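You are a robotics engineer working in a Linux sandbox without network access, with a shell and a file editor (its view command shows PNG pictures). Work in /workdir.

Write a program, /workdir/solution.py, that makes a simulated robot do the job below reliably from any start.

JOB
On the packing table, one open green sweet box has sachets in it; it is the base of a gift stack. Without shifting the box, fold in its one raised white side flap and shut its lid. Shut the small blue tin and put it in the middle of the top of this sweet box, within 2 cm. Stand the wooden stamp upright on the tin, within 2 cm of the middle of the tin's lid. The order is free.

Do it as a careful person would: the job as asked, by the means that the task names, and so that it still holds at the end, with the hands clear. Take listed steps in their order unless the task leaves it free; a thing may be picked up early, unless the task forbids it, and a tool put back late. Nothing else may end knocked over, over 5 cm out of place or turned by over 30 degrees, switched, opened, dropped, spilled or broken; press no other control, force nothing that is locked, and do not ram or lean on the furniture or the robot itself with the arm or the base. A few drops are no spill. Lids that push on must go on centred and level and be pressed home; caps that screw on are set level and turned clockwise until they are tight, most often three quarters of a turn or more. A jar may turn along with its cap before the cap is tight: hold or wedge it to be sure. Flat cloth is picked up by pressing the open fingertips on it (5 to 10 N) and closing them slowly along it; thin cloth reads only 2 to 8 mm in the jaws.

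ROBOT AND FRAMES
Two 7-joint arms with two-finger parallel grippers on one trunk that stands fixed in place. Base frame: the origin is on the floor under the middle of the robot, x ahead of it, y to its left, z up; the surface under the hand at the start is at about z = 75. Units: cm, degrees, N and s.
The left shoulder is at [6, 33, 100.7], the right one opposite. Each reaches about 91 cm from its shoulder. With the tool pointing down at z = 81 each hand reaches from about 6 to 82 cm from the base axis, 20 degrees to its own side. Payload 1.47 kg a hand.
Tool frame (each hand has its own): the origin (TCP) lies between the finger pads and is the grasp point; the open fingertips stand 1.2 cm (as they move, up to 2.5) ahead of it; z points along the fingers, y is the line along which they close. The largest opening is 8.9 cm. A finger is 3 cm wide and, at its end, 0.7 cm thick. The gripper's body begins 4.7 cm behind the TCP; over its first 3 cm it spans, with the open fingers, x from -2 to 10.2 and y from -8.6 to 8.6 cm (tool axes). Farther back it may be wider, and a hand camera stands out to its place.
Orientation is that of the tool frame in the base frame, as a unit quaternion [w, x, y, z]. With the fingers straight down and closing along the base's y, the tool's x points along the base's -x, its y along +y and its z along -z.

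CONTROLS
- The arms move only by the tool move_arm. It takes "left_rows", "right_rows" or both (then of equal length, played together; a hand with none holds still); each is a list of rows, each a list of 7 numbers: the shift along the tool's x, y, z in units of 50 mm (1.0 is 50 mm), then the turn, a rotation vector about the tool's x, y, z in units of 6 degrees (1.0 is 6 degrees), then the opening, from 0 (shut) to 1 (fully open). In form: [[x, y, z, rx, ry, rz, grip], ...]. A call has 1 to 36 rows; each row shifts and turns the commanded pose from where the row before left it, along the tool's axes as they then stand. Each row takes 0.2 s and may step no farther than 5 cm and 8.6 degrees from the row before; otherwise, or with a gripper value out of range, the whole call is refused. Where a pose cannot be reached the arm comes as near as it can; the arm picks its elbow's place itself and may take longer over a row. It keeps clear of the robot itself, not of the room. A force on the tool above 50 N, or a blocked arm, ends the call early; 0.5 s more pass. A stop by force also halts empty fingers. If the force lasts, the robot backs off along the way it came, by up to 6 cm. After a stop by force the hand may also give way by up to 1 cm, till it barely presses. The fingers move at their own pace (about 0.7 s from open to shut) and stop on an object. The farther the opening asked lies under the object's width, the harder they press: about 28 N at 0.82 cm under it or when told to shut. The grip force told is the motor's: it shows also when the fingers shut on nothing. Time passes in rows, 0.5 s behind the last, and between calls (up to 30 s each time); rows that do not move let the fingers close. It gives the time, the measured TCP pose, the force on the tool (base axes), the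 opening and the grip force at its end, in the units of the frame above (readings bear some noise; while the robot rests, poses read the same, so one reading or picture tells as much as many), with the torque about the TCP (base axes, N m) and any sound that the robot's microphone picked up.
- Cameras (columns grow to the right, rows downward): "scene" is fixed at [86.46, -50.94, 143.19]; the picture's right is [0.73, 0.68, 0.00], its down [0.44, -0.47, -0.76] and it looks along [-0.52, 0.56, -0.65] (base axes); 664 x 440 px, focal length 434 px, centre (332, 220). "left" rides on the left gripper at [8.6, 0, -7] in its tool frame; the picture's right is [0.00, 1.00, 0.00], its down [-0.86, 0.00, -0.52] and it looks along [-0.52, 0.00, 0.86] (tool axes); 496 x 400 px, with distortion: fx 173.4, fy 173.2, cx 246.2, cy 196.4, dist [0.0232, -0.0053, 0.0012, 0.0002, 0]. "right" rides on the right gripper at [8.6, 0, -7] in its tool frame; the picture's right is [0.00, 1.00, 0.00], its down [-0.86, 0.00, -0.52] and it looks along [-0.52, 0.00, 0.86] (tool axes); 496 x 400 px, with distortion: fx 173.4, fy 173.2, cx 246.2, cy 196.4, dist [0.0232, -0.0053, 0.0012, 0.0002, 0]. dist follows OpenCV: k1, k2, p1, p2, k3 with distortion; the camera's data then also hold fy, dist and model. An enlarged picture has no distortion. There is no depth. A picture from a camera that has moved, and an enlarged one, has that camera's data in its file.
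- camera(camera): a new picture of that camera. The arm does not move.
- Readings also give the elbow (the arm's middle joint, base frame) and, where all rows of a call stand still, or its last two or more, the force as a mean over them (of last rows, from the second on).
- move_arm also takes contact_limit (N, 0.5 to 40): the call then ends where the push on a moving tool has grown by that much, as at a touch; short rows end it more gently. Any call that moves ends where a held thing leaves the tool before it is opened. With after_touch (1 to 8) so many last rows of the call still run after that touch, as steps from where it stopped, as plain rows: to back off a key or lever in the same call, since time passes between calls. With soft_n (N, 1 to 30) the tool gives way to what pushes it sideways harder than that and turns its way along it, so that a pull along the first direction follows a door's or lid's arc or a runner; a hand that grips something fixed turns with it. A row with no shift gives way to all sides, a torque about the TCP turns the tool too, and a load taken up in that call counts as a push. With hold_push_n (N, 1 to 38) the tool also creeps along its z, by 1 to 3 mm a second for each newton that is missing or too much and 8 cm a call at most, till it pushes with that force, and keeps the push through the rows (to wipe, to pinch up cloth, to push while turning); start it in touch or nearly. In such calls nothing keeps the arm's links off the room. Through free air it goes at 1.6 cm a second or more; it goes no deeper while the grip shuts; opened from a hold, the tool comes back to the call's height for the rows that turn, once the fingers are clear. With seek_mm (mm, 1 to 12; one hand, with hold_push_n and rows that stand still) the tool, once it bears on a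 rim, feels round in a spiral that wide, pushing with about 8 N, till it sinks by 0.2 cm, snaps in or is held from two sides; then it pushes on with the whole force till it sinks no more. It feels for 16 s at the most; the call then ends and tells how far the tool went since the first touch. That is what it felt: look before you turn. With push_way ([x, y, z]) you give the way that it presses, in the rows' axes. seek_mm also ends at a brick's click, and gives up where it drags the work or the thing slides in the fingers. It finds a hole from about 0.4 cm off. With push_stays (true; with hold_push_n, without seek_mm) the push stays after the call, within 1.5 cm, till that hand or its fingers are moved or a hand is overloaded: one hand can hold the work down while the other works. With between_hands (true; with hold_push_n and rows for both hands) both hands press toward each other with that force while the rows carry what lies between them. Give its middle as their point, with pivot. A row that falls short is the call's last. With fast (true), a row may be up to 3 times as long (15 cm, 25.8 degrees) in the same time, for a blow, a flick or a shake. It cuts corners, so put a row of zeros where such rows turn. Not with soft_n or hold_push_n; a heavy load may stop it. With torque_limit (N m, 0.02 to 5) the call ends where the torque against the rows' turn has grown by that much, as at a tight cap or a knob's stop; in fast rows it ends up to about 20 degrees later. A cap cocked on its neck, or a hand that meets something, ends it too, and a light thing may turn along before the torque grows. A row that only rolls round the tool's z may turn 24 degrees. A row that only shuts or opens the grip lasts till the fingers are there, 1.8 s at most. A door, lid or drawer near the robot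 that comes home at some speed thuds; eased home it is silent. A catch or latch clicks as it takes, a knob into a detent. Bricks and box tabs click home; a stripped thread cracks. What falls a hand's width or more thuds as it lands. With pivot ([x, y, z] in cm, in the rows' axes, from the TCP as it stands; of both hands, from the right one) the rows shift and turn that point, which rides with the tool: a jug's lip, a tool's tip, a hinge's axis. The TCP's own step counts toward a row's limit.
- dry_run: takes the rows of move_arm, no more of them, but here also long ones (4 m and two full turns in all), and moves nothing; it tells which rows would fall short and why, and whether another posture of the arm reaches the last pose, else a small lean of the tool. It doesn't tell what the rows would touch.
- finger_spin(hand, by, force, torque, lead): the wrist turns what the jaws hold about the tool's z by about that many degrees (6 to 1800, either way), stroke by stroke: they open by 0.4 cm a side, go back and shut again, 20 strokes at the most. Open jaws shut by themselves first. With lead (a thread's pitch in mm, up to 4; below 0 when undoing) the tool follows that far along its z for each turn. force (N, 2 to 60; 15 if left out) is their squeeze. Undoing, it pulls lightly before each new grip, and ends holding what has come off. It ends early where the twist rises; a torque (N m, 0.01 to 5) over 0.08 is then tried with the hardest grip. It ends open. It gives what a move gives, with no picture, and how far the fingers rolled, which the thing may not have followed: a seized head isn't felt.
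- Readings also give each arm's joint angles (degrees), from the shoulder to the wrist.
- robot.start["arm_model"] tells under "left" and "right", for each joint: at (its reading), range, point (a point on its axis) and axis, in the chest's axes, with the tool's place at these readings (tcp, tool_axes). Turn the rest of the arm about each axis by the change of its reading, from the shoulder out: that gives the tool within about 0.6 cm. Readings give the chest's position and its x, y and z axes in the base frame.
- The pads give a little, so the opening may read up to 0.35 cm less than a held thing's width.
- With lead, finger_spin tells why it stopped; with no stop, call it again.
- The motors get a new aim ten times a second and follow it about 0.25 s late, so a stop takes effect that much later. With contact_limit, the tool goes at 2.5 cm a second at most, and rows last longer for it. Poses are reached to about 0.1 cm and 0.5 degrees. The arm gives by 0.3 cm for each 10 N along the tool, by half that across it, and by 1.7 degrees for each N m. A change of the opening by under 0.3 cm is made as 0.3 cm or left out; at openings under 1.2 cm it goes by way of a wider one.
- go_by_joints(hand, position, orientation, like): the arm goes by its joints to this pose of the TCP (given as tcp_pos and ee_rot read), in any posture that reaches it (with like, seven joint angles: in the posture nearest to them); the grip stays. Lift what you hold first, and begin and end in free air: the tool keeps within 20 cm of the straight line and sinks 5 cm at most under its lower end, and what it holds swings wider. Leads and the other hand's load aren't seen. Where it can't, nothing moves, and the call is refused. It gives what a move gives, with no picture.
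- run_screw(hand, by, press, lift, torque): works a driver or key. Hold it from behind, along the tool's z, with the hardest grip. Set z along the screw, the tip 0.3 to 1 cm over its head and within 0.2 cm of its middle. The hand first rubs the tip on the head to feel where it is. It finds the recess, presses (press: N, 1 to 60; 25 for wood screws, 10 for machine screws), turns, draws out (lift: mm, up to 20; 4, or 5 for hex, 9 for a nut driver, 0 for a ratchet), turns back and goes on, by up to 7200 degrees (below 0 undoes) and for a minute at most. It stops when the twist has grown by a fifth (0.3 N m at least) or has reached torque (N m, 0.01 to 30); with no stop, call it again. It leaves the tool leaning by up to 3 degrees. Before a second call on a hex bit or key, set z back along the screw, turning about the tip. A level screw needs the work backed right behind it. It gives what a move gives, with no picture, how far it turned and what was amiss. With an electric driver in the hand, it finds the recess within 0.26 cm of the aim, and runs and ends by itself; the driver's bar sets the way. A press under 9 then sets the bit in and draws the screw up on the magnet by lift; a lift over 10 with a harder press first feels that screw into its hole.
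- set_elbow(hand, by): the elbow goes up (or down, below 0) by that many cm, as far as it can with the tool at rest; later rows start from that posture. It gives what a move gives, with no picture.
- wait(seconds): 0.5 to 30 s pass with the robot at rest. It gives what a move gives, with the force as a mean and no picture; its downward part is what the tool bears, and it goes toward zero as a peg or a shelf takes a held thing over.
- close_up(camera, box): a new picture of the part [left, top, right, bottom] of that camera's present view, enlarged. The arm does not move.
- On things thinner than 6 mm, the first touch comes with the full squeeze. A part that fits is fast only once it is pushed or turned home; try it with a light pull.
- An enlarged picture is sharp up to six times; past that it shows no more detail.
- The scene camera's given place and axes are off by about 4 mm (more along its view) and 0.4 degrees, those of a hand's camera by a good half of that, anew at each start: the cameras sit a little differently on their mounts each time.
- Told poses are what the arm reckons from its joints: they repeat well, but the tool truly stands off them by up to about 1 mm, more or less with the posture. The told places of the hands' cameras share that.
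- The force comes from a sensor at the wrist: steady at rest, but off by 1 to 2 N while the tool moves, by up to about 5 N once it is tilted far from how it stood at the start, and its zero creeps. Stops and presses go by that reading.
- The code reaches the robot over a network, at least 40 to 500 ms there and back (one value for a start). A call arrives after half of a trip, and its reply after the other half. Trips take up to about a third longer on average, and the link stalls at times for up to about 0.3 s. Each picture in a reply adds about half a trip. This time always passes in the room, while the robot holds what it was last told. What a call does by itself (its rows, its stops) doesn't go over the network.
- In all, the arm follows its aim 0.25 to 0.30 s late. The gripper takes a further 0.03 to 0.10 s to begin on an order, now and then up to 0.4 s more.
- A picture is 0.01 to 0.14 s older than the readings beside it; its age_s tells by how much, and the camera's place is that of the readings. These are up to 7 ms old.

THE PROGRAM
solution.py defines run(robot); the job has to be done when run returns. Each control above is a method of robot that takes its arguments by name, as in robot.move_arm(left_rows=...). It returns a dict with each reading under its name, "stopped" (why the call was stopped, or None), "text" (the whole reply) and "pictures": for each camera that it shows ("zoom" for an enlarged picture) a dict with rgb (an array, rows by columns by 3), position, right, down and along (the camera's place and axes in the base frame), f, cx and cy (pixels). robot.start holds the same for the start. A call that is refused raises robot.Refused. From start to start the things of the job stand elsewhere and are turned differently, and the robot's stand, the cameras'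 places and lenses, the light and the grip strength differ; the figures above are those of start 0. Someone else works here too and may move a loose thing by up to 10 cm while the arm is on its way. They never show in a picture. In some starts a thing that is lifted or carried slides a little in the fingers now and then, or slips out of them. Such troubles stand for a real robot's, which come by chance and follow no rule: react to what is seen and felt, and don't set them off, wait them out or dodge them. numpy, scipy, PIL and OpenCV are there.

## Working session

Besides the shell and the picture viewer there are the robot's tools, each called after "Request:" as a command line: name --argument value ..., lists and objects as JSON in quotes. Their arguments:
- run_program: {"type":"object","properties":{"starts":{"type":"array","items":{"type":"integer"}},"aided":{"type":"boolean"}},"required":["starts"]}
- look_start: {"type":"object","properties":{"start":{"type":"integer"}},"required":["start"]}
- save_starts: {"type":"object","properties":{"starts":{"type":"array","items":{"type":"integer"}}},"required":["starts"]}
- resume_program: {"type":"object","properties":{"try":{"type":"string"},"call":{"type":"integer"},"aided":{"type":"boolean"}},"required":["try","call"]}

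Start 0 reads:
t: 0.0
left_tcp_pos: [34.17, 19.18, 114.11]
left_ee_rot: [0.0, -0.001, 1.0, 0.0]
left_ft_force: [0.0, 0.0, 0.0]
left_wrist_torque: [0.0, 0.0, 0.0]
left_gripper_width: 8.88
left_finger_force: 0.1
left_joint angles: [68.7, -35.2, -27.2, 115.1, -15.4, 96.7, -135.8]
left_elbow: [3.51, 46.09, 127.32]
right_tcp_pos: [36.28, -14.66, 110.18]
right_ee_rot: [0.0, 0.0, 1.0, 0.0]
right_ft_force: [0.0, 0.0, 0.0]
right_wrist_torque: [0.0, 0.0, 0.0]
right_gripper_width: 8.88
right_finger_force: 0.1
right_joint angles: [61.2, -26.1, -22.7, 117.6, -9.8, 86.8, -138.8]
right_elbow: [3.71, -41.49, 129.11]
chest position: [0.0, -0.0, 100.68]
chest axes: [[1.0, 0.0, 0.0], [0.0, 1.0, 0.0], [0.0, 0.0, 1.0]]
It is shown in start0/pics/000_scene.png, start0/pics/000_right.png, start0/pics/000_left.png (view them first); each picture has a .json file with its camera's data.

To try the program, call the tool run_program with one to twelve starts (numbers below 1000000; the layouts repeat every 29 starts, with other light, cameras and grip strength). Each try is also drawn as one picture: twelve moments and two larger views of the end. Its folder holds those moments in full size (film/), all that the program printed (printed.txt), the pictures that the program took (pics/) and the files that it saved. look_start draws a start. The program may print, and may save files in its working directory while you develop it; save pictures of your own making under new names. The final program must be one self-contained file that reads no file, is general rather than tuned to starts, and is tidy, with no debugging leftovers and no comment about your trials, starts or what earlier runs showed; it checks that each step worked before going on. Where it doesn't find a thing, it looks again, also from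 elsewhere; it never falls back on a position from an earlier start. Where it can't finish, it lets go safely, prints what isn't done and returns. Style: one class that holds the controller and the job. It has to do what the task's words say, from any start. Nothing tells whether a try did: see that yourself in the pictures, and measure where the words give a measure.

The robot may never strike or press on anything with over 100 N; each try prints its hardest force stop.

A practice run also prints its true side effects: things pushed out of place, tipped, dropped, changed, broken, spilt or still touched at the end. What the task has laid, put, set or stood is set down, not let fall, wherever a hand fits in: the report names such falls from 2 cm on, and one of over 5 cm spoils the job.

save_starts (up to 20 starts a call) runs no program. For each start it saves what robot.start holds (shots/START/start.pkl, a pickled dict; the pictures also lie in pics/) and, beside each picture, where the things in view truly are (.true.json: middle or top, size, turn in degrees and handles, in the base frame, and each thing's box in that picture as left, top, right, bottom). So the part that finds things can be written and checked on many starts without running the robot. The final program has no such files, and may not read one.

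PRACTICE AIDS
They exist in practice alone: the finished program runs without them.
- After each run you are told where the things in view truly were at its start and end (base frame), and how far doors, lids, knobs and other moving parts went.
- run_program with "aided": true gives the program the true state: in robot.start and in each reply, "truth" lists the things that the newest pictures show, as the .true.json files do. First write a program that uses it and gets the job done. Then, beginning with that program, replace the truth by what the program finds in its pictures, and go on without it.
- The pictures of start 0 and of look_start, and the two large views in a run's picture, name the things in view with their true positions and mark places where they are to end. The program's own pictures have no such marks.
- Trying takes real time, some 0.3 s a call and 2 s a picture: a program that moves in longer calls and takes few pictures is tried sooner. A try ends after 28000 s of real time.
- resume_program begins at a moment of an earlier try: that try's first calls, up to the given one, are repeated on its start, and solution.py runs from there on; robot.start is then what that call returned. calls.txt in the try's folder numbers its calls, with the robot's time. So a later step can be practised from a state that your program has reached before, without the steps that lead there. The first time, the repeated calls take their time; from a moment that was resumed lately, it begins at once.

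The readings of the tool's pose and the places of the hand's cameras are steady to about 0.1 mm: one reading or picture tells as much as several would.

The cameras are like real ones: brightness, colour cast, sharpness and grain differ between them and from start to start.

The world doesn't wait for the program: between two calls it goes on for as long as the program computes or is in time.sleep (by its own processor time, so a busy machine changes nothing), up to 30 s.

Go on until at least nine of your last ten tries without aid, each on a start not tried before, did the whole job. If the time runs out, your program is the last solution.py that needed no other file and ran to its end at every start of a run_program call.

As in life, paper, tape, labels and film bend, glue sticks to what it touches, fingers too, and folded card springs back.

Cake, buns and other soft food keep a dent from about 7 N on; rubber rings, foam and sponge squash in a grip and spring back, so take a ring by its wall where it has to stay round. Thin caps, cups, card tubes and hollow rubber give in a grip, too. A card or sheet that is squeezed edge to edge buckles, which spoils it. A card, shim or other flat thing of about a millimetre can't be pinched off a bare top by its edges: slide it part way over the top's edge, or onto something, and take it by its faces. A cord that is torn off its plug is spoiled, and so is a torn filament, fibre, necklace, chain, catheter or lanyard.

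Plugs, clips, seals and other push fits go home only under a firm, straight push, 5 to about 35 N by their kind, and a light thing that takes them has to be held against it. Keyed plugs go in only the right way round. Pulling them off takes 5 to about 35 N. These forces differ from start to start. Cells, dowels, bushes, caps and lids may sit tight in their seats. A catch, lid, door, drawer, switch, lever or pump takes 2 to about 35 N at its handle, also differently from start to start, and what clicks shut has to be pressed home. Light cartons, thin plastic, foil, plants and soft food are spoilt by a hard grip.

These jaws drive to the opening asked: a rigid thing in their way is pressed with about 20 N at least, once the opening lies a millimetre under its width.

```bash
cd /workdir; ls -laR . | head -50; cat start0/pics/*.json; nproc; free -g; python3 --version
```

```text
.:
total 16
drwxr-xr-x  4 agent agent 4096 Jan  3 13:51 .
drwxr-xr-x 22 root  root  4096 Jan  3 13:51 ..
drwxr-xr-x  2 agent agent 4096 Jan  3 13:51 pics
drwxr-xr-x  3 agent agent 4096 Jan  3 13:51 start0

./pics:
total 8
drwxr-xr-x 2 agent agent 4096 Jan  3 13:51 .
drwxr-xr-x 4 agent agent 4096 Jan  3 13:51 ..

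./start0:
total 12
drwxr-xr-x 3 agent agent 4096 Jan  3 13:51 .
drwxr-xr-x 4 agent agent 4096 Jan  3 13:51 ..
drwxr-xr-x 2 agent agent 4096 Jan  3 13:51 pics

./start0/pics:
total 1020
drwxr-xr-x 2 agent agent   4096 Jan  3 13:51 .
drwxr-xr-x 3 agent agent   4096 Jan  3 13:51 ..
-rw-r--r-- 1 agent agent    271 Jan  1  1970 000_left.json
-rw-r--r-- 1 agent agent 330304 Jan  1  1970 000_left.png
-rw-r--r-- 1 agent agent    270 Jan  1  1970 000_right.json
-rw-r--r-- 1 agent agent 277780 Jan  1  1970 000_right.png
-rw-r--r-- 1 agent agent    196 Jan  1  1970 000_scene.json
-rw-r--r-- 1 agent agent 413275 Jan  1  1970 000_scene.png
{"position": [25.58, 19.11, 121.16], "right": [-0.0024, 1.0, 0.0004], "down": [0.8552, 0.0019, 0.5184], "along": [0.5184, 0.0016, -0.8552], "f": 173.4, "cx": 246.2, "cy": 196.4, "fy": 173.2, "dist": [0.0232, -0.0053, 0.0012, 0.0002, 0], "model": "radial", "age_s": 0.026}{"position": [27.72, -14.64, 117.27], "right": [-0.0016, 1.0, 0.0001], "down": [0.8554, 0.0013, 0.518], "along": [0.518, 0.0009, -0.8554], "f": 173.4, "cx": 246.2, "cy": 196.4, "fy": 173.2, "dist": [0.0232, -0.0053, 0.0012, 0.0002, 0], "model": "radial", "age_s": 0.039}{"position": [86.46, -50.94, 143.19], "right": [0.7308, 0.6825, 0.0], "down": [0.4429, -0.4742, -0.7609], "along": [-0.5194, 0.5561, -0.6488], "f": 433.6, "cx": 332.0, "cy": 220.0, "age_s": 0.031}2
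               total        used        free      shared  buff/cache   available
Mem:               3           0           3           0           0           3
Swap:              0           0           0
Python 3.13.15
```

View /workdir/start0/pics/000_scene.png

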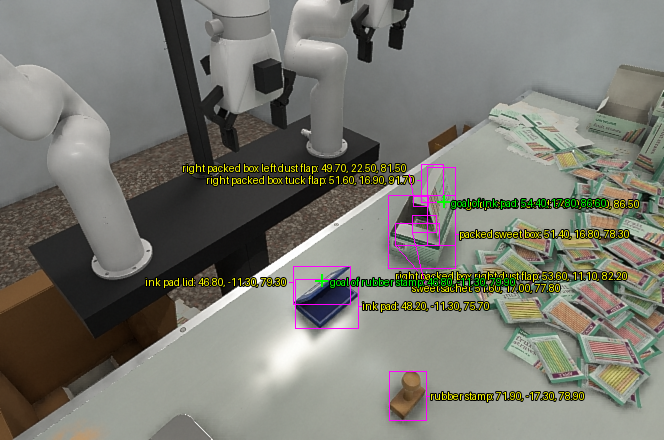

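View /workdir/start0/pics/000_right.png

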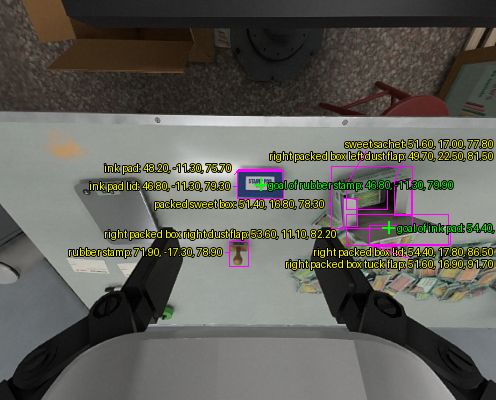

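View /workdir/start0/pics/000_left.png

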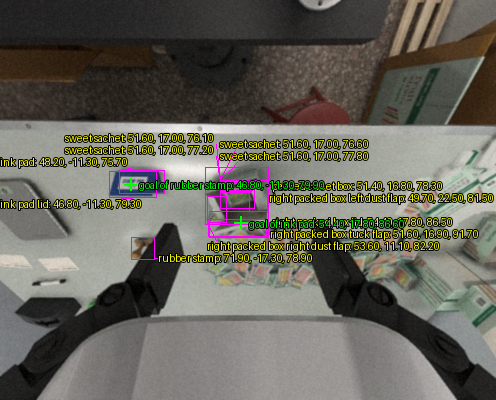

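Request:
save_starts --starts '[0,1,2,3,4,5,6,7,8,9,10,11,12,13,14,15,16,17,18,19]'

```text
shots/0: start.pkl, pics/000_scene.true.json, pics/000_right.true.json, pics/000_left.true.json
shots/1: start.pkl, pics/000_scene.true.json, pics/000_right.true.json, pics/000_left.true.json
shots/2: start.pkl, pics/000_scene.true.json, pics/000_right.true.json, pics/000_left.true.json
shots/3: start.pkl, pics/000_scene.true.json, pics/000_right.true.json, pics/000_left.true.json
shots/4: start.pkl, pics/000_scene.true.json, pics/000_right.true.json, pics/000_left.true.json
shots/5: start.pkl, pics/000_scene.true.json, pics/000_right.true.json, pics/000_left.true.json
shots/6: start.pkl, pics/000_scene.true.json, pics/000_right.true.json, pics/000_left.true.json
shots/7: start.pkl, pics/000_scene.true.json, pics/000_right.true.json, pics/000_left.true.json
shots/8: start.pkl, pics/000_scene.true.json, pics/000_right.true.json, pics/000_left.true.json
shots/9: start.pkl, pics/000_scene.true.json, pics/000_right.true.json, pics/000_left.true.json
shots/10: start.pkl, pics/000_scene.true.json, pics/000_right.true.json, pics/000_left.true.json
shots/11: start.pkl, pics/000_scene.true.json, pics/000_right.true.json, pics/000_left.true.json
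shots/12: start.pkl, pics/000_scene.true.json, pics/000_right.true.json, pics/000_left.true.json
shots/13: start.pkl, pics/000_scene.true.json, pics/000_right.true.json, pics/000_left.true.json
shots/14: start.pkl, pics/000_scene.true.json, pics/000_right.true.json, pics/000_left.true.json
shots/15: start.pkl, pics/000_scene.true.json, pics/000_right.true.json, pics/000_left.true.json
shots/16: start.pkl, pics/000_scene.true.json, pics/000_right.true.json, pics/000_left.true.json
shots/17: start.pkl, pics/000_scene.true.json, pics/000_right.true.json, pics/000_left.true.json
shots/18: start.pkl, pics/000_scene.true.json, pics/000_right.true.json, pics/000_left.true.json
shots/19: start.pkl, pics/000_scene.true.json, pics/000_right.true.json, pics/000_left.true.json
```

Request:
save_starts --starts '[20,21,22,23,24,25,26,27,28]'

```text
shots/20: start.pkl, pics/000_scene.true.json, pics/000_right.true.json, pics/000_left.true.json
shots/21: start.pkl, pics/000_scene.true.json, pics/000_right.true.json, pics/000_left.true.json
shots/22: start.pkl, pics/000_scene.true.json, pics/000_right.true.json, pics/000_left.true.json
shots/23: start.pkl, pics/000_scene.true.json, pics/000_right.true.json, pics/000_left.true.json
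shots/24: start.pkl, pics/000_scene.true.json, pics/000_right.true.json, pics/000_left.true.json
shots/25: start.pkl, pics/000_scene.true.json, pics/000_right.true.json, pics/000_left.true.json
shots/26: start.pkl, pics/000_scene.true.json, pics/000_right.true.json, pics/000_left.true.json
shots/27: start.pkl, pics/000_scene.true.json, pics/000_right.true.json, pics/000_left.true.json
shots/28: start.pkl, pics/000_scene.true.json, pics/000_right.true.json, pics/000_left.true.json
```

```bash
cd /workdir; ls -R shots/0; cat shots/0/pics/000_scene.true.json; echo; python3 -c "
import pickle
s=pickle.load(open('shots/0/start.pkl','rb'))
for k,v in s.items():
    if k=='pictures':
        for c,p in v.items(): print(c,{a:(b.shape if hasattr(b,'shape') and a=='rgb' else b) for a,b in p.items()})
    else: print(k,':',v)
"
```

```text
shots/0:
pics
start.pkl

shots/0/pics:
000_left.json
000_left.png
000_left.true.json
000_right.json
000_right.png
000_right.true.json
000_scene.json
000_scene.png
000_scene.true.json
{"time_s": 0.0, "things": [{"name": "right packed box right dust flap", "centre": [53.6, 11.1, 82.2], "handles": [[53.0, 11.9, 82.8]], "moves": "turns", "axis": [0.95, 0.32, 0.0], "pivot": [53.7, 10.0, 81.5], "now": 29.9, "shut_open": [0.0, 150.0], "box": [395, 223, 439, 245]}, {"name": "right packed box lid", "centre": [54.4, 17.8, 86.5], "handles": [[52.5, 17.2, 91.3]], "moves": "turns", "axis": [-0.32, 0.95, 0.0], "pivot": [56.5, 18.5, 81.7], "now": 66.0, "shut_open": [0.0, 115.0], "box": [427, 167, 455, 245]}, {"name": "ink pad lid", "centre": [46.8, -11.3, 79.3], "handles": [[48.9, -11.3, 81.8]], "moves": "turns", "axis": [-0.01, -1.0, 0.0], "pivot": [44.6, -11.3, 76.3], "now": 49.9, "shut_open": [0.0, 135.0], "box": [293, 266, 350, 304]}, {"name": "ink pad",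 "centre": [48.2, -11.3, 75.7], "size": [11.0, 7.2, 1.4], "yaw": 89.0, "tilt": 0, "foot_top_z": [75.0, 76.3], "box": [295, 279, 358, 328]}, {"name": "right packed box top", "top": [54.4, 17.8, 86.6], "size": [14.5, 10.8], "yaw": -71.0}, {"name": "rubber stamp", "centre": [71.9, -17.3, 78.9], "size": [6.0, 3.0, 7.8], "yaw": -91.0, "tilt": 0, "foot_top_z": [75.0, 82.8], "box": [389, 371, 426, 420]}, {"name": "right packed box tuck flap", "centre": [51.6, 16.9, 91.7], "handles": [[51.0, 16.7, 92.1]], "moves": "turns", "axis": [-0.32, 0.95, 0.0], "pivot": [52.4, 17.1, 91.3], "now": 62.1, "shut_open": [10.0, 80.0], "box": [421, 164, 443, 202]}, {"name": "right packed box left dust flap", "centre": [49.7, 22.5, 81.5], "handles": [[49.8, 21.4, 81.6]], "moves": "turns", "axis": [-0.95, -0.32, 0.0], "pivot": [49.0, 23.6, 81.5], "now": -0.0, "shut_open": [0.0, 150.0], "box": [413, 196, 428, 206]}, {"name": "sweet sachet", "centre": [51.6, 17.0, 77.8], "size": [6.2, 9.6, 0.6], "yaw": 19.0, "tilt": 0, "foot_top_z": [77.5, 78.1], "box": [412, 215, 436, 232]}, {"name": "packed sweet box", "centre": [51.4, 16.8, 78.3], "size": [14.5, 10.8, 6.5], "yaw": -71.0, "tilt": 0, "foot_top_z": [75.0, 81.5], "box": [388, 195, 455, 268]}, {"name": "sweet sachet", "centre": [51.6, 17.0, 77.2], "size": [6.2, 9.6, 0.6], "yaw": 19.0, "tilt": 0, "foot_top_z": [76.9, 77.5]}, {"name": "sweet sachet", "centre": [51.6, 17.0, 76.6], "size": [6.2, 9.6, 0.6], "yaw": 19.0, "tilt": 0, "foot_top_z": [76.4, 76.9]}, {"name": "sweet sachet", "centre": [51.6, 17.0, 76.1], "size": [6.2, 9.6, 0.6], "yaw": 19.0, "tilt": 0, "foot_top_z": [75.8, 76.4]}]}
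stopped : None
text : t: 0.0
left_tcp_pos: [34.17, 19.18, 114.11]
left_ee_rot: [0.0, -0.001, 1.0, 0.0]
left_ft_force: [0.0, 0.0, 0.0]
left_wrist_torque: [0.0, 0.0, 0.0]
left_gripper_width: 8.88
left_finger_force: 0.1
left_joint angles: [68.7, -35.2, -27.2, 115.1, -15.4, 96.7, -135.8]
left_elbow: [3.51, 46.09, 127.32]
right_tcp_pos: [36.28, -14.66, 110.18]
right_ee_rot: [0.0, 0.0, 1.0, 0.0]
right_ft_force: [0.0, 0.0, 0.0]
right_wrist_torque: [0.0, 0.0, 0.0]
right_gripper_width: 8.88
right_finger_force: 0.1
right_joint angles: [61.2, -26.1, -22.7, 117.6, -9.8, 86.8, -138.8]
right_elbow: [3.71, -41.49, 129.11]
chest position: [0.0, -0.0, 100.68]
chest axes: [[1.0, 0.0, 0.0], [0.0, 1.0, 0.0], [0.0, 0.0, 1.0]]
t : 0.0
left_tcp_pos : [34.17, 19.18, 114.11]
left_ee_rot : [0.0, -0.001, 1.0, 0.0]
left_ft_force : [0.0, 0.0, 0.0]
left_wrist_torque : [0.0, 0.0, 0.0]
left_gripper_width : 8.88
left_finger_force : 0.1
left_joint angles : [68.7, -35.2, -27.2, 115.1, -15.4, 96.7, -135.8]
left_elbow : [3.51, 46.09, 127.32]
right_tcp_pos : [36.28, -14.66, 110.18]
right_ee_rot : [0.0, 0.0, 1.0, 0.0]
right_ft_force : [0.0, 0.0, 0.0]
right_wrist_torque : [0.0, 0.0, 0.0]
right_gripper_width : 8.88
right_finger_force : 0.1
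right_joint angles : [61.2, -26.1, -22.7, 117.6, -9.8, 86.8, -138.8]
right_elbow : [3.71, -41.49, 129.11]
chest position : [0.0, -0.0, 100.68]
chest axes : [[1.0, 0.0, 0.0], [0.0, 1.0, 0.0], [0.0, 0.0, 1.0]]
scene {'position': array([ 86.46, -50.94, 143.19]), 'right': array([0.7308, 0.6825, 0.    ]), 'down': array([ 0.4429, -0.4742, -0.7609]), 'along': array([-0.5194,  0.5561, -0.6488]), 'f': 433.6, 'cx': 332.0, 'cy': 220.0, 'age_s': 0.031, 'rgb': (440, 664, 3)}
right {'position': array([ 27.72, -14.64, 117.27]), 'right': array([-1.6e-03,  1.0e+00,  1.0e-04]), 'down': array([0.8554, 0.0013, 0.518 ]), 'along': array([ 0.518 ,  0.0009, -0.8554]), 'f': 173.4, 'cx': 246.2, 'cy': 196.4, 'fy': 173.2, 'dist': array([ 0.0232, -0.0053,  0.0012,  0.0002,  0.    ]), 'model': 'radial', 'age_s': 0.039, 'rgb': (400, 496, 3)}
left {'position': array([ 25.58,  19.11, 121.16]), 'right': array([-2.4e-03,  1.0e+00,  4.0e-04]), 'down': array([0.8552, 0.0019, 0.5184]), 'along': array([ 0.5184,  0.0016, -0.8552]), 'f': 173.4, 'cx': 246.2, 'cy': 196.4, 'fy': 173.2, 'dist': array([ 0.0232, -0.0053,  0.0012,  0.0002,  0.    ]), 'model': 'radial', 'age_s': 0.026, 'rgb': (400, 496, 3)}
arm_model : {'left': {'at': [68.71, -35.22, -27.16, 115.14, -15.39, 96.73, -135.79], 'range': [[-175.0, 175.0], [-116.0, 118.0], [-175.0, 175.0], [-3.0, 181.0], [-175.0, 175.0], [-95.0, 178.0], [-175.0, 175.0]], 'point': [[6.0, 33.0, 0.0], [6.0, 33.0, 0.0], [-0.14, 48.75, 23.94], [3.48, 46.06, 26.63], [28.7, 24.47, 38.08], [28.7, 24.47, 38.08], [34.16, 19.18, 28.38]], 'axis': [[0.0, 0.0, -1.0], [0.9318, 0.3631, 0.0], [0.2094, -0.5374, -0.8169], [0.6937, 0.6705, -0.2633], [-0.7129, 0.6914, -0.1175], [0.6962, 0.7179, 0.0004], [-0.0005, -0.0001, 1.0]], 'slides': [False, False, False, False, False, False, False], 'tcp':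 [34.17, 19.18, 13.4], 'tool_axes': [[-1.0, -0.0015, -0.0005], [-0.0015, 1.0, 0.0001], [0.0005, 0.0001, -1.0]]}, 'right': {'at': [61.2, -26.14, -22.68, 117.56, -9.8, 86.84, -138.84], 'range': [[-175.0, 175.0], [-116.0, 118.0], [-175.0, 175.0], [-3.0, 181.0], [-175.0, 175.0], [-95.0, 178.0], [-175.0, 175.0]], 'point': [[6.0, -33.0, 0.0], [6.0, -33.0, 0.0], [-0.22, -44.31, 26.3], [3.65, -41.48, 28.44], [30.57, -19.67, 34.18], [30.57, -19.67, 34.18], [36.29, -14.67, 24.48]], 'axis': [[0.0, 0.0, 1.0], [-0.8763, 0.4817, 0.0], [-0.2122, -0.3861, 0.8977], [-0.6419, 0.7477, 0.1698], [0.7514, 0.6575, -0.0551], [-0.6585, 0.7525, -0.0001], [0.0001, -0.0001, -1.0]], 'slides': [False, False, False, False, False, False, False], 'tcp': [36.29, -14.67, 9.5], 'tool_axes': [[-1.0, -0.0006, -0.0001], [-0.0006, 1.0, -0.0001], [0.0001, -0.0001, -1.0]]}}
```

```bash
cd /workdir; cat > summ.py <<'E'
import json,pickle,numpy as np
for s in range(29):
    T={}
    for c in ['scene','left','right']:
        for t in json.load(open(f'shots/{s}/pics/000_{c}.true.json'))['things']:
            T.setdefault(t['name'],t)
    st=pickle.load(open(f'shots/{s}/start.pkl','rb'))
    b=T['packed sweet box'];p=T['ink pad'];r=T['rubber stamp']
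    g=lambda n:T.get(n,{}).get('now')
    print(s,'box',b['centre'],b['size'],b['yaw'],'lid',g('right packed box lid'),T['right packed box lid']['pivot'],'tuck',g('right packed box tuck flap'),'L',g('right packed box left dust flap'),'R',g('right packed box right dust flap'))
    print('    pad',p['centre'],p['size'],p['yaw'],'lid',g('ink pad lid'),T['ink pad lid']['pivot'],T['ink pad lid']['axis'],'stamp',r['centre'],r['size'],r['yaw'],r['tilt'])
    print('    L',st['left_tcp_pos'],'R',st['right_tcp_pos'],'cam',st['pictures']['scene']['position'],st['pictures']['scene']['f'],st['chest position'], [n for n in T if n not in('packed sweet box','ink pad','rubber stamp','ink pad lid','sweet sachet') and 'right packed' not in n])
E
python3 summ.py
```

```text
0 box [51.4, 16.8, 78.3] [14.5, 10.8, 6.5] -71.0 lid 66.0 [56.5, 18.5, 81.7] tuck 62.1 L -0.0 R 29.9
    pad [48.2, -11.3, 75.7] [11.0, 7.2, 1.4] 89.0 lid 49.9 [44.6, -11.3, 76.3] [-0.01, -1.0, 0.0] stamp [71.9, -17.3, 78.9] [6.0, 3.0, 7.8] -91.0 0
    L [34.17, 19.18, 114.11] R [36.28, -14.66, 110.18] cam [ 86.46 -50.94 143.19] 433.6 [0.0, -0.0, 100.68] []
1 box [53.8, 16.3, 78.3] [14.5, 10.8, 6.5] -75.0 lid 66.0 [59.0, 17.7, 81.7] tuck 62.1 L -0.0 R 29.9
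    pad [48.9, -11.9, 75.7] [11.0, 7.2, 1.4] 86.0 lid 49.9 [45.3, -11.7, 76.3] [-0.07, -1.0, 0.0] stamp [68.9, -33.2, 78.9] [6.0, 3.0, 7.8] -94.0 0
    L [36.44, 14.39, 110.14] R [41.86, -19.7, 106.69] cam [ 40.04 -74.1  145.13] 505.8 [0.01, 0.0, 100.69] []
2 box [52.5, 22.0, 78.3] [14.5, 10.8, 6.5] -66.0 lid 66.0 [57.4, 24.2, 81.7] tuck 62.1 L -0.0 R 29.9
    pad [52.8, -2.8, 75.7] [11.0, 7.2, 1.4] 95.0 lid 49.9 [49.2, -3.1, 76.3] [0.08, -1.0, 0.0] stamp [69.6, -27.0, 78.9] [6.0, 3.0, 7.8] -85.0 0
    L [49.8, 25.44, 107.63] R [38.25, -8.42, 107.42] cam [101.64 -85.28 160.56] 604.4 [0.0, 0.02, 100.7] []
3 box [56.1, 17.4, 78.3] [14.5, 10.8, 6.5] -71.0 lid 66.0 [61.2, 19.2, 81.7] tuck 62.1 L -0.0 R 29.9
    pad [53.0, -7.0, 75.7] [11.0, 7.2, 1.4] 89.0 lid 49.9 [49.4, -7.0, 76.3] [-0.01, -1.0, 0.0] stamp [77.9, -17.2, 78.9] [6.0, 3.0, 7.8] -91.0 0
    L [36.06, 15.26, 109.09] R [35.99, -15.4, 111.93] cam [ 87.86 -41.95 154.82] 445.3 [0.01, -0.01, 100.69] []
4 box [55.3, 13.9, 78.3] [14.5, 10.8, 6.5] -75.0 lid 66.0 [60.5, 15.2, 81.7] tuck 62.1 L -0.0 R 29.9
    pad [51.3, -11.0, 75.7] [11.0, 7.2, 1.4] 85.0 lid 49.9 [47.8, -10.7, 76.3] [-0.08, -1.0, 0.0] stamp [79.8, -25.0, 78.9] [6.0, 3.0, 7.8] -95.0 0
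    L [43.81, 15.23, 106.73] R [42.56, -18.19, 107.67] cam [ 69.05 -63.9  150.71] 462.5 [0.02, 0.01, 100.69] []
5 box [50.7, 17.3, 78.3] [14.5, 10.8, 6.5] -68.0 lid 66.0 [55.7, 19.4, 81.7] tuck 62.1 L -0.0 R 29.9
    pad [49.0, -9.3, 75.7] [11.0, 7.2, 1.4] 92.0 lid 49.9 [45.4, -9.4, 76.3] [0.04, -1.0, 0.0] stamp [71.7, -33.8, 78.9] [6.0, 3.0, 7.8] -88.0 0
    L [36.16, 15.04, 113.03] R [37.72, -10.49, 109.4] cam [119.5  -74.7  223.36] 604.4 [0.01, 0.01, 100.71] []
6 box [54.9, 10.6, 78.3] [14.5, 10.8, 6.5] -73.0 lid 66.0 [60.1, 12.1, 81.7] tuck 62.1 L -0.0 R 29.9
    pad [50.7, -15.8, 75.7] [11.0, 7.2, 1.4] 87.0 lid 49.9 [47.1, -15.6, 76.3] [-0.05, -1.0, 0.0] stamp [68.1, -23.8, 78.9] [6.0, 3.0, 7.8] -93.0 0
    L [37.57, 11.13, 107.94] R [42.98, -17.2, 103.95] cam [ 66.34 -57.46 150.35] 470.6 [0.01, 0.0, 100.7] []Traceback (most recent call last):
  File "/workdir/summ.py", line 8, in <module>
    b=T['packed sweet box'];p=T['ink pad'];r=T['rubber stamp']
      ~^^^^^^^^^^^^^^^^^^^^
KeyError: 'packed sweet box'
```

```bash
cd /workdir; cat > summ.py <<'E'
import json,pickle,numpy as np
for s in range(29):
    T={}
    for c in ['scene','left','right']:
        for t in json.load(open(f'shots/{s}/pics/000_{c}.true.json'))['things']:
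            T.setdefault(t['name'],t)
    st=pickle.load(open(f'shots/{s}/start.pkl','rb'))
    try:
        b=T['packed sweet box'];p=T['ink pad'];r=T['rubber stamp']
    except KeyError:
        print(s,list(T)); continue
    g=lambda n:T.get(n,{}).get('now')
    print(s,'box',b['centre'],b['size'],b['yaw'],'lid',g('right packed box lid'),T['right packed box lid']['pivot'],'tuck',g('right packed box tuck flap'),'L',g('right packed box left dust flap'),'R',g('right packed box right dust flap'))
    print('    pad',p['centre'],p['size'],p['yaw'],'lid',g('ink pad lid'),'stamp',r['centre'],r['size'],r['yaw'],r['tilt'])
    print('    L',st['left_tcp_pos'],'R',st['right_tcp_pos'],'cam',st['pictures']['scene']['position'],st['pictures']['scene']['f'], [n for n in T if n not in('packed sweet box','ink pad','rubber stamp','ink pad lid','sweet sachet') and 'right packed' not in n])
E
python3 summ.py | tail -n +22
```

```text
7 ['right packed box right dust flap', 'right packed box lid', 'ink pad lid', 'ink pad', 'right packed box top', 'rubber stamp', 'right packed box tuck flap', 'upper dust flap', 'tuck flap', 'upper side panel']
8 box [57.4, 17.9, 78.3] [14.5, 10.8, 6.5] -69.0 lid 66.0 [62.5, 19.8, 81.7] tuck 62.1 L -0.0 R 29.9
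    pad [55.2, -10.6, 75.7] [11.0, 7.2, 1.4] 91.0 lid 49.9 stamp [91.8, -24.4, 78.9] [6.0, 3.0, 7.8] -89.0 0
    L [43.04, 17.04, 107.09] R [37.84, -10.19, 108.17] cam [ 99.12 -65.54 142.61] 439.2 []
9 box [50.4, 19.0, 78.3] [14.5, 10.8, 6.5] -68.0 lid 66.0 [55.4, 21.0, 81.7] tuck 62.1 L -0.0 R 29.9
    pad [49.1, -10.2, 75.7] [11.0, 7.2, 1.4] 92.0 lid 49.9 stamp [87.6, -6.0, 78.9] [6.0, 3.0, 7.8] -88.0 0
    L [41.47, 20.59, 106.08] R [35.97, -15.45, 110.78] cam [ 79.29 -59.71 191.75] 604.4 []
10 box [49.1, 17.3, 78.3] [14.5, 10.8, 6.5] -69.0 lid 66.0 [54.1, 19.2, 81.7] tuck 62.1 L -0.0 R 29.9
    pad [46.9, -7.9, 75.7] [11.0, 7.2, 1.4] 92.0 lid 49.9 stamp [79.5, -19.5, 78.9] [6.0, 3.0, 7.8] -88.0 0
    L [40.95, 21.67, 112.09] R [37.24, -12.2, 107.31] cam [ 71.19 -65.1  145.5 ] 481.0 []
11 box [57.0, 16.6, 78.3] [14.5, 10.8, 6.5] -73.0 lid 66.0 [62.2, 18.2, 81.7] tuck 62.1 L -0.0 R 29.9
    pad [53.3, -7.7, 75.7] [11.0, 7.2, 1.4] 88.0 lid 49.9 stamp [73.6, -17.2, 78.9] [6.0, 3.0, 7.8] -92.0 0
    L [42.37, 18.59, 107.11] R [36.97, -12.85, 108.37] cam [108.78 -40.45 185.6 ] 604.4 []
12 box [51.0, 13.0, 78.3] [14.5, 10.8, 6.5] -73.0 lid 66.0 [56.2, 14.6, 81.7] tuck 62.1 L -0.0 R 29.9
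    pad [47.3, -11.6, 75.7] [11.0, 7.2, 1.4] 88.0 lid 49.9 stamp [59.9, -2.3, 78.9] [6.0, 3.0, 7.8] -92.0 0
    L [41.51, 20.41, 109.11] R [35.93, -15.61, 111.78] cam [ 60.49 -37.33 154.69] 512.7 []
13 box [58.8, 13.8, 78.3] [14.5, 10.8, 6.5] -76.0 lid 66.0 [64.0, 15.1, 81.7] tuck 62.1 L -0.0 R 29.9
    pad [52.4, -11.7, 75.7] [11.0, 7.2, 1.4] 84.0 lid 49.9 stamp [66.2, -13.3, 78.9] [6.0, 3.0, 7.8] -96.0 0
    L [34.75, 18.05, 112.16] R [34.82, -18.01, 110.39] cam [109.25 -91.84 194.32] 604.4 []
14 box [49.2, 18.8, 78.3] [14.5, 10.8, 6.5] -68.0 lid 66.0 [54.2, 20.9, 81.7] tuck 62.1 L -0.0 R 29.9
    pad [47.7, -5.6, 75.7] [11.0, 7.2, 1.4] 93.0 lid 49.9 stamp [73.3, 0.6, 78.9] [6.0, 3.0, 7.8] -87.0 0
    L [41.32, 20.74, 107.5] R [37.89, -9.87, 113.78] cam [101.55 -65.41 218.56] 604.4 []
15 box [53.2, 15.7, 78.3] [14.5, 10.8, 6.5] -66.0 lid 66.0 [58.1, 17.9, 81.7] tuck 62.1 L -0.0 R 29.9
    pad [51.8, -9.4, 75.7] [11.0, 7.2, 1.4] 94.0 lid 49.9 stamp [82.5, -7.4, 78.9] [6.0, 3.0, 7.8] -86.0 0
    L [42.7, 17.87, 103.51] R [44.6, -12.41, 105.61] cam [ 91.   -36.23 154.83] 428.1 []
16 box [43.0, 14.5, 78.3] [14.5, 10.8, 6.5] -72.0 lid 66.0 [48.1, 16.2, 81.7] tuck 62.1 L -0.0 R 29.9
    pad [39.5, -14.3, 75.7] [11.0, 7.2, 1.4] 89.0 lid 49.9 stamp [72.7, -7.0, 78.9] [6.0, 3.0, 7.8] -91.0 0
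    L [37.15, 12.45, 111.27] R [42.44, -18.29, 104.08] cam [ 87.67 -61.43 183.38] 604.4 []
17 box [52.9, 17.7, 78.3] [14.5, 10.8, 6.5] -66.0 lid 66.0 [57.9, 19.9, 81.7] tuck 62.1 L -0.0 R 29.9
    pad [52.2, -10.6, 75.7] [11.0, 7.2, 1.4] 94.0 lid 49.9 stamp [88.1, -9.0, 78.9] [6.0, 3.0, 7.8] -86.0 0
    L [42.56, 18.22, 103.79] R [37.11, -12.48, 107.87] cam [ 74.11 -41.36 163.55] 464.1 []
18 box [47.0, 18.5, 78.3] [14.5, 10.8, 6.5] -72.0 lid 66.0 [52.1, 20.1, 81.7] tuck 62.1 L -0.0 R 29.9
    pad [43.9, -9.5, 75.7] [11.0, 7.2, 1.4] 89.0 lid 49.9 stamp [74.4, -17.0, 78.9] [6.0, 3.0, 7.8] -91.0 0
    L [34.94, 17.67, 111.09] R [43.45, -15.97, 104.04] cam [ 78.44 -93.44 156.98] 604.4 ['check scale']
19 box [48.1, 22.6, 78.3] [14.5, 10.8, 6.5] -68.0 lid 66.0 [53.1, 24.6, 81.7] tuck 62.1 L -0.0 R 29.9
    pad [46.4, -2.7, 75.7] [11.0, 7.2, 1.4] 93.0 lid 49.9 stamp [59.5, -19.0, 78.9] [6.0, 3.0, 7.8] -87.0 0
    L [37.18, 27.62, 107.94] R [38.18, -8.61, 110.38] cam [110.03 -61.89 217.94] 604.4 []
20 box [54.8, 20.9, 78.3] [14.5, 10.8, 6.5] -71.0 lid 66.0 [60.0, 22.6, 81.7] tuck 62.1 L -0.0 R 29.9
    pad [52.6, -7.0, 75.7] [11.0, 7.2, 1.4] 89.0 lid 49.9 stamp [59.5, -14.3, 78.9] [6.0, 3.0, 7.8] -91.0 0
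    L [45.38, 28.23, 111.33] R [37.81, -10.25, 113.98] cam [ 81.24 -60.65 176.55] 604.4 []
21 box [51.9, 18.6, 78.3] [14.5, 10.8, 6.5] -73.0 lid 66.0 [57.1, 20.2, 81.7] tuck 62.1 L -0.0 R 29.9
    pad [48.6, -6.0, 75.7] [11.0, 7.2, 1.4] 87.0 lid 49.9 stamp [78.6, -25.5, 78.9] [6.0, 3.0, 7.8] -93.0 0
    L [40.76, 21.98, 106.9] R [36.44, -14.28, 109.04] cam [ 65.86 -67.22 148.64] 461.1 []
22 box [56.9, 13.0, 78.3] [14.5, 10.8, 6.5] -70.0 lid 66.0 [61.9, 14.9, 81.7] tuck 62.1 L -0.0 R 29.9
    pad [55.0, -15.2, 75.7] [11.0, 7.2, 1.4] 91.0 lid 49.9 stamp [81.9, -29.5, 78.9] [6.0, 3.0, 7.8] -89.0 0
    L [41.8, 19.81, 106.8] R [36.85, -13.14, 110.59] cam [ 22.73 -61.68 150.81] 604.4 []
23 box [42.0, 10.4, 78.3] [14.5, 10.8, 6.5] -64.0 lid 66.0 [46.8, 12.8, 81.7] tuck 62.1 L -0.0 R 29.9
    pad [41.8, -14.8, 75.7] [11.0, 7.2, 1.4] 97.0 lid 49.9 stamp [85.7, -12.5, 78.9] [6.0, 3.0, 7.8] -83.0 0
    L [36.62, 13.79, 112.77] R [36.07, -15.24, 108.85] cam [ 78.18 -47.98 162.95] 439.1 []
24 box [51.8, 15.2, 78.3] [14.5, 10.8, 6.5] -75.0 lid 66.0 [57.1, 16.5, 81.7] tuck 62.1 L -0.0 R 29.9
    pad [46.9, -10.2, 75.7] [11.0, 7.2, 1.4] 85.0 lid 49.9 stamp [86.4, -8.7, 78.9] [6.0, 3.0, 7.8] -95.0 0
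    L [34.18, 19.1, 112.32] R [37.71, -10.73, 111.18] cam [ 78.4  -97.1  155.43] 604.4 []
25 box [58.0, 14.9, 78.3] [14.5, 10.8, 6.5] -70.0 lid 66.0 [63.1, 16.7, 81.7] tuck 62.1 L -0.0 R 29.9
    pad [55.3, -13.0, 75.7] [11.0, 7.2, 1.4] 90.0 lid 49.9 stamp [82.0, -5.5, 78.9] [6.0, 3.0, 7.8] -90.0 0
    L [41.5, 20.55, 104.48] R [46.66, -16.41, 105.18] cam [ 78.56 -37.56 159.45] 472.9 []
26 box [49.1, 16.9, 78.3] [14.5, 10.8, 6.5] -71.0 lid 66.0 [54.2, 18.7, 81.7] tuck 62.1 L -0.0 R 29.9
    pad [46.0, -12.0, 75.7] [11.0, 7.2, 1.4] 90.0 lid 49.9 stamp [54.2, -0.7, 78.9] [6.0, 3.0, 7.8] -90.0 0
    L [41.99, 19.59, 105.79] R [36.96, -12.99, 114.09] cam [ 69.76 -28.82 156.14] 505.3 []
27 box [47.8, 26.1, 78.3] [14.5, 10.8, 6.5] -65.0 lid 66.0 [52.7, 28.4, 81.7] tuck 62.1 L -0.0 R 29.9
    pad [46.9, 0.9, 75.7] [11.0, 7.2, 1.4] 96.0 lid 49.9 stamp [83.3, 8.7, 78.9] [6.0, 3.0, 7.8] -84.0 0
    L [38.64, 25.45, 105.28] R [38.79, -5.68, 107.37] cam [ 96.77 -50.27 183.62] 604.4 []
28 box [49.4, 22.8, 78.3] [14.5, 10.8, 6.5] -65.0 lid 66.0 [54.3, 25.1, 81.7] tuck 62.1 L -0.0 R 29.9
    pad [48.9, -1.4, 75.7] [11.0, 7.2, 1.4] 95.0 lid 49.9 stamp [56.7, -22.4, 78.9] [6.0, 3.0, 7.8] -85.0 0
    L [40.61, 31.78, 103.71] R [38.47, -7.47, 107.71] cam [ 89.65 -22.97 153.58] 468.8 []
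```

```bash
cd /workdir; mkdir -p v; cat > mont.py <<'E'
import sys,cv2,numpy as np
def mont(ims,cols,out,labels=None):
    h=max(i.shape[0] for i in ims);w=max(i.shape[1] for i in ims)
    rows=(len(ims)+cols-1)//cols
    M=np.zeros((rows*h,cols*w,3),np.uint8)
    for k,i in enumerate(ims):
        r,c=divmod(k,cols);M[r*h:r*h+i.shape[0],c*w:c*w+i.shape[1]]=i
        if labels: cv2.putText(M,str(labels[k]),(c*w+4,r*h+18),0,0.6,(0,255,255),2)
    cv2.imwrite(out,M)
if __name__=='__main__':
    out=sys.argv[1];cols=int(sys.argv[2]);fs=sys.argv[3:]
    mont([cv2.imread(f) for f in fs],cols,out,[f.split('/')[-3] +' '+f.split('/')[-1] if f.count('/')>1 else f for f in fs])
E
python3 mont.py v/a.png 3 shots/{0,1,2,5,7,8,12,22,26}/pics/000_scene.png; cat shots/7/pics/000_scene.true.json; echo; cat shots/7/pics/000_left.true.json; echo; cat shots/18/pics/*true.json | grep -o '{"name": "check scale[^}]*}'
```

```text
{"time_s": 0.0, "things": [{"name": "right packed box right dust flap", "centre": [60.2, 11.0, 82.2], "handles": [[59.7, 11.8, 82.8]], "moves": "turns", "axis": [0.95, 0.3, 0.0], "pivot": [60.3, 9.9, 81.5], "now": 29.9, "shut_open": [0.0, 150.0], "box": [381, 233, 415, 252]}, {"name": "right packed box lid", "centre": [61.1, 17.7, 86.5], "handles": [[59.2, 17.1, 91.3]], "moves": "turns", "axis": [-0.3, 0.95, 0.0], "pivot": [63.2, 18.4, 81.7], "now": 66.0, "shut_open": [0.0, 115.0], "box": [407, 188, 429, 252]}, {"name": "ink pad lid", "centre": [52.9, -11.8, 79.3], "handles": [[55.0, -11.9, 81.8]], "moves": "turns", "axis": [-0.03, -1.0, 0.0], "pivot": [50.7, -11.7, 76.3], "now": 49.9, "shut_open": [0.0, 135.0], "box": [302, 275, 345, 305]}, {"name": "ink pad", "centre": [54.3, -11.9, 75.7], "size": [11.0, 7.2, 1.4], "yaw": 88.0, "tilt": 0, "foot_top_z": [75.0, 76.3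], "box": [303, 283, 351, 323]}, {"name": "right packed box top", "top": [61.2, 17.7, 86.6], "size": [14.5, 10.8], "yaw": -72.0}, {"name": "rubber stamp", "centre": [72.3, -26.0, 78.9], "size": [6.0, 3.0, 7.8], "yaw": -92.0, "tilt": 0, "foot_top_z": [75.0, 82.8], "box": [333, 375, 361, 406]}, {"name": "right packed box tuck flap", "centre": [58.3, 16.8, 91.7], "handles": [[57.8, 16.6, 92.1]], "moves": "turns", "axis": [-0.3, 0.95, 0.0], "pivot": [59.1, 17.1, 91.3], "now": 62.1, "shut_open": [10.0, 80.0], "box": [402, 186, 420, 224]}, {"name": "upper dust flap", "centre": [51.1, 77.7, 75.1], "moves": "turns", "axis": [1.0, -0.06, 0.0], "pivot": [69.3, 77.8, 75.1], "now": 0.0, "shut_open": [0.0, 90.0]}, {"name": "upper dust flap", "centre": [51.4, 78.2, 75.3], "moves": "turns", "axis": [1.0, -0.08, 0.0], "pivot": [69.5, 78.1, 75.3], "now": 0.3, "shut_open": [0.0, 90.0], "box": [466, 127, 476, 135]}, {"name": "upper dust flap", "centre": [48.0, 83.1, 75.8], "moves": "turns", "axis": [1.0, -0.03, 0.0], "pivot": [66.2, 84.0, 75.8], "now": 0.0, "shut_open": [0.0, 90.0], "box": [464, 117, 484, 128]}, {"name": "upper dust flap", "centre": [45.7, 84.3, 75.6], "moves": "turns", "axis": [0.97, 0.26, 0.0], "pivot": [62.9, 90.2, 75.6], "now": 0.6, "shut_open": [0.0, 90.0]}, {"name": "upper dust flap", "centre": [47.9, 83.0, 75.4], "moves": "turns", "axis": [1.0, -0.08, 0.0], "pivot": [66.1, 82.9, 75.4], "now": 0.0, "shut_open": [0.0, 90.0]}, {"name": "tuck flap", "centre": [56.9, 74.4, 75.7], "moves": "turns", "axis": [0.82, -0.57, -0.02], "pivot": [63.3, 71.3, 75.5], "now": -0.0, "shut_open": [0.0, 90.0], "box": [475, 131, 496, 155]}, {"name": "upper dust flap", "centre": [48.3, 85.4, 76.0], "moves": "turns", "axis": [1.0, -0.03, 0.0], "pivot": [66.4, 86.1, 75.9], "now": 0.0, "shut_open":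 [0.0, 90.0], "box": [468, 114, 487, 125]}, {"name": "tuck flap", "centre": [58.4, 74.2, 75.3], "moves": "turns", "axis": [1.0, -0.08, 0.0], "pivot": [65.5, 74.8, 75.3], "now": 0.0, "shut_open": [0.0, 90.0]}, {"name": "upper side panel", "centre": [51.7, 82.3, 75.3], "moves": "turns", "axis": [-0.08, -1.0, -0.01], "pivot": [55.6, 79.2, 75.3], "now": -0.0, "shut_open": [0.0, 90.0]}]}
{"time_s": 0.0, "things": [{"name": "right packed box right dust flap", "centre": [60.2, 11.0, 82.2], "handles": [[59.7, 11.8, 82.8]], "moves": "turns", "axis": [0.95, 0.3, 0.0], "pivot": [60.3, 9.9, 81.5], "now": 29.9, "shut_open": [0.0, 150.0]}, {"name": "right packed box lid", "centre": [61.1, 17.7, 86.5], "handles": [[59.2, 17.1, 91.3]], "moves": "turns", "axis": [-0.3, 0.95, 0.0], "pivot": [63.2, 18.4, 81.7], "now": 66.0, "shut_open": [0.0, 115.0], "box": [14, 245, 112, 281]}, {"name": "ink pad lid", "centre": [52.9, -11.8, 79.3], "handles": [[55.0, -11.9, 81.8]], "moves": "turns", "axis": [-0.03, -1.0, 0.0], "pivot": [50.7, -11.7, 76.3], "now": 49.9, "shut_open": [0.0, 135.0]}, {"name": "ink pad", "centre": [54.3, -11.9, 75.7], "size": [11.0, 7.2, 1.4], "yaw": 88.0, "tilt": 0, "foot_top_z": [75.0, 76.3], "box": [-11, 200, 9, 223]}, {"name": "right packed box top", "top": [61.2, 17.7, 86.6], "size": [14.5, 10.8], "yaw": -72.0}, {"name": "rubber stamp", "centre": [72.3, -26.0, 78.9], "size": [6.0, 3.0, 7.8], "yaw": -92.0, "tilt": 0, "foot_top_z": [75.0, 82.8]}, {"name": "right packed box tuck flap", "centre": [58.3, 16.8, 91.7], "handles": [[57.8, 16.6, 92.1]], "moves": "turns", "axis": [-0.3, 0.95, 0.0], "pivot": [59.1, 17.1, 91.3], "now": 62.1, "shut_open": [10.0, 80.0], "box": [3, 266, 64, 281]}, {"name": "upper dust flap", "centre": [51.1, 77.7, 75.1], "moves": "turns", "axis": [1.0,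 -0.06, 0.0], "pivot": [69.3, 77.8, 75.1], "now": 0.0, "shut_open": [0.0, 90.0], "box": [303, 188, 317, 202]}, {"name": "upper dust flap", "centre": [51.4, 78.2, 75.3], "moves": "turns", "axis": [1.0, -0.08, 0.0], "pivot": [69.5, 78.1, 75.3], "now": 0.3, "shut_open": [0.0, 90.0], "box": [306, 189, 320, 203]}, {"name": "upper dust flap", "centre": [48.0, 83.1, 75.8], "moves": "turns", "axis": [1.0, -0.03, 0.0], "pivot": [66.2, 84.0, 75.8], "now": 0.0, "shut_open": [0.0, 90.0], "box": [325, 178, 343, 205]}, {"name": "upper dust flap", "centre": [45.7, 84.3, 75.6], "moves": "turns", "axis": [0.97, 0.26, 0.0], "pivot": [62.9, 90.2, 75.6], "now": 0.6, "shut_open": [0.0, 90.0], "box": [334, 168, 346, 178]}, {"name": "upper dust flap", "centre": [47.9, 83.0, 75.4], "moves": "turns", "axis": [1.0, -0.08, 0.0], "pivot": [66.1, 82.9, 75.4], "now": 0.0, "shut_open": [0.0, 90.0], "box": [324, 177, 334, 200]}, {"name": "tuck flap", "centre": [56.9, 74.4, 75.7], "moves": "turns", "axis": [0.82, -0.57, -0.02], "pivot": [63.3, 71.3, 75.5], "now": -0.0, "shut_open": [0.0, 90.0], "box": [278, 202, 315, 234]}, {"name": "upper dust flap", "centre": [48.3, 85.4, 76.0], "moves": "turns", "axis": [1.0, -0.03, 0.0], "pivot": [66.4, 86.1, 75.9], "now": 0.0, "shut_open": [0.0, 90.0], "box": [333, 179, 352, 205]}, {"name": "tuck flap", "centre": [58.4, 74.2, 75.3], "moves": "turns", "axis": [1.0, -0.08, 0.0], "pivot": [65.5, 74.8, 75.3], "now": 0.0, "shut_open": [0.0, 90.0], "box": [290, 202, 301, 218]}, {"name": "upper side panel", "centre": [51.7, 82.3, 75.3], "moves": "turns", "axis": [-0.08, -1.0, -0.01], "pivot": [55.6, 79.2, 75.3], "now": -0.0, "shut_open": [0.0, 90.0], "box": [316, 188, 327, 201]}]}
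{"name": "check scale", "centre": [53.7, -49.2, 75.9], "size": [17.0, 22.0, 1.8], "yaw": -87.0, "tilt": 0, "foot_top_z": [75.0, 76.8], "box": [-11, 166, 58, 235]}
{"name": "check scale", "centre": [53.7, -49.2, 75.9], "size": [17.0, 22.0, 1.8], "yaw": -87.0, "tilt": 0, "foot_top_z": [75.0, 76.8], "box": [32, 137, 151, 228]}
{"name": "check scale", "centre": [53.7, -49.2, 75.9], "size": [17.0, 22.0, 1.8], "yaw": -87.0, "tilt": 0, "foot_top_z": [75.0, 76.8], "box": [235, 434, 269, 440]}
```

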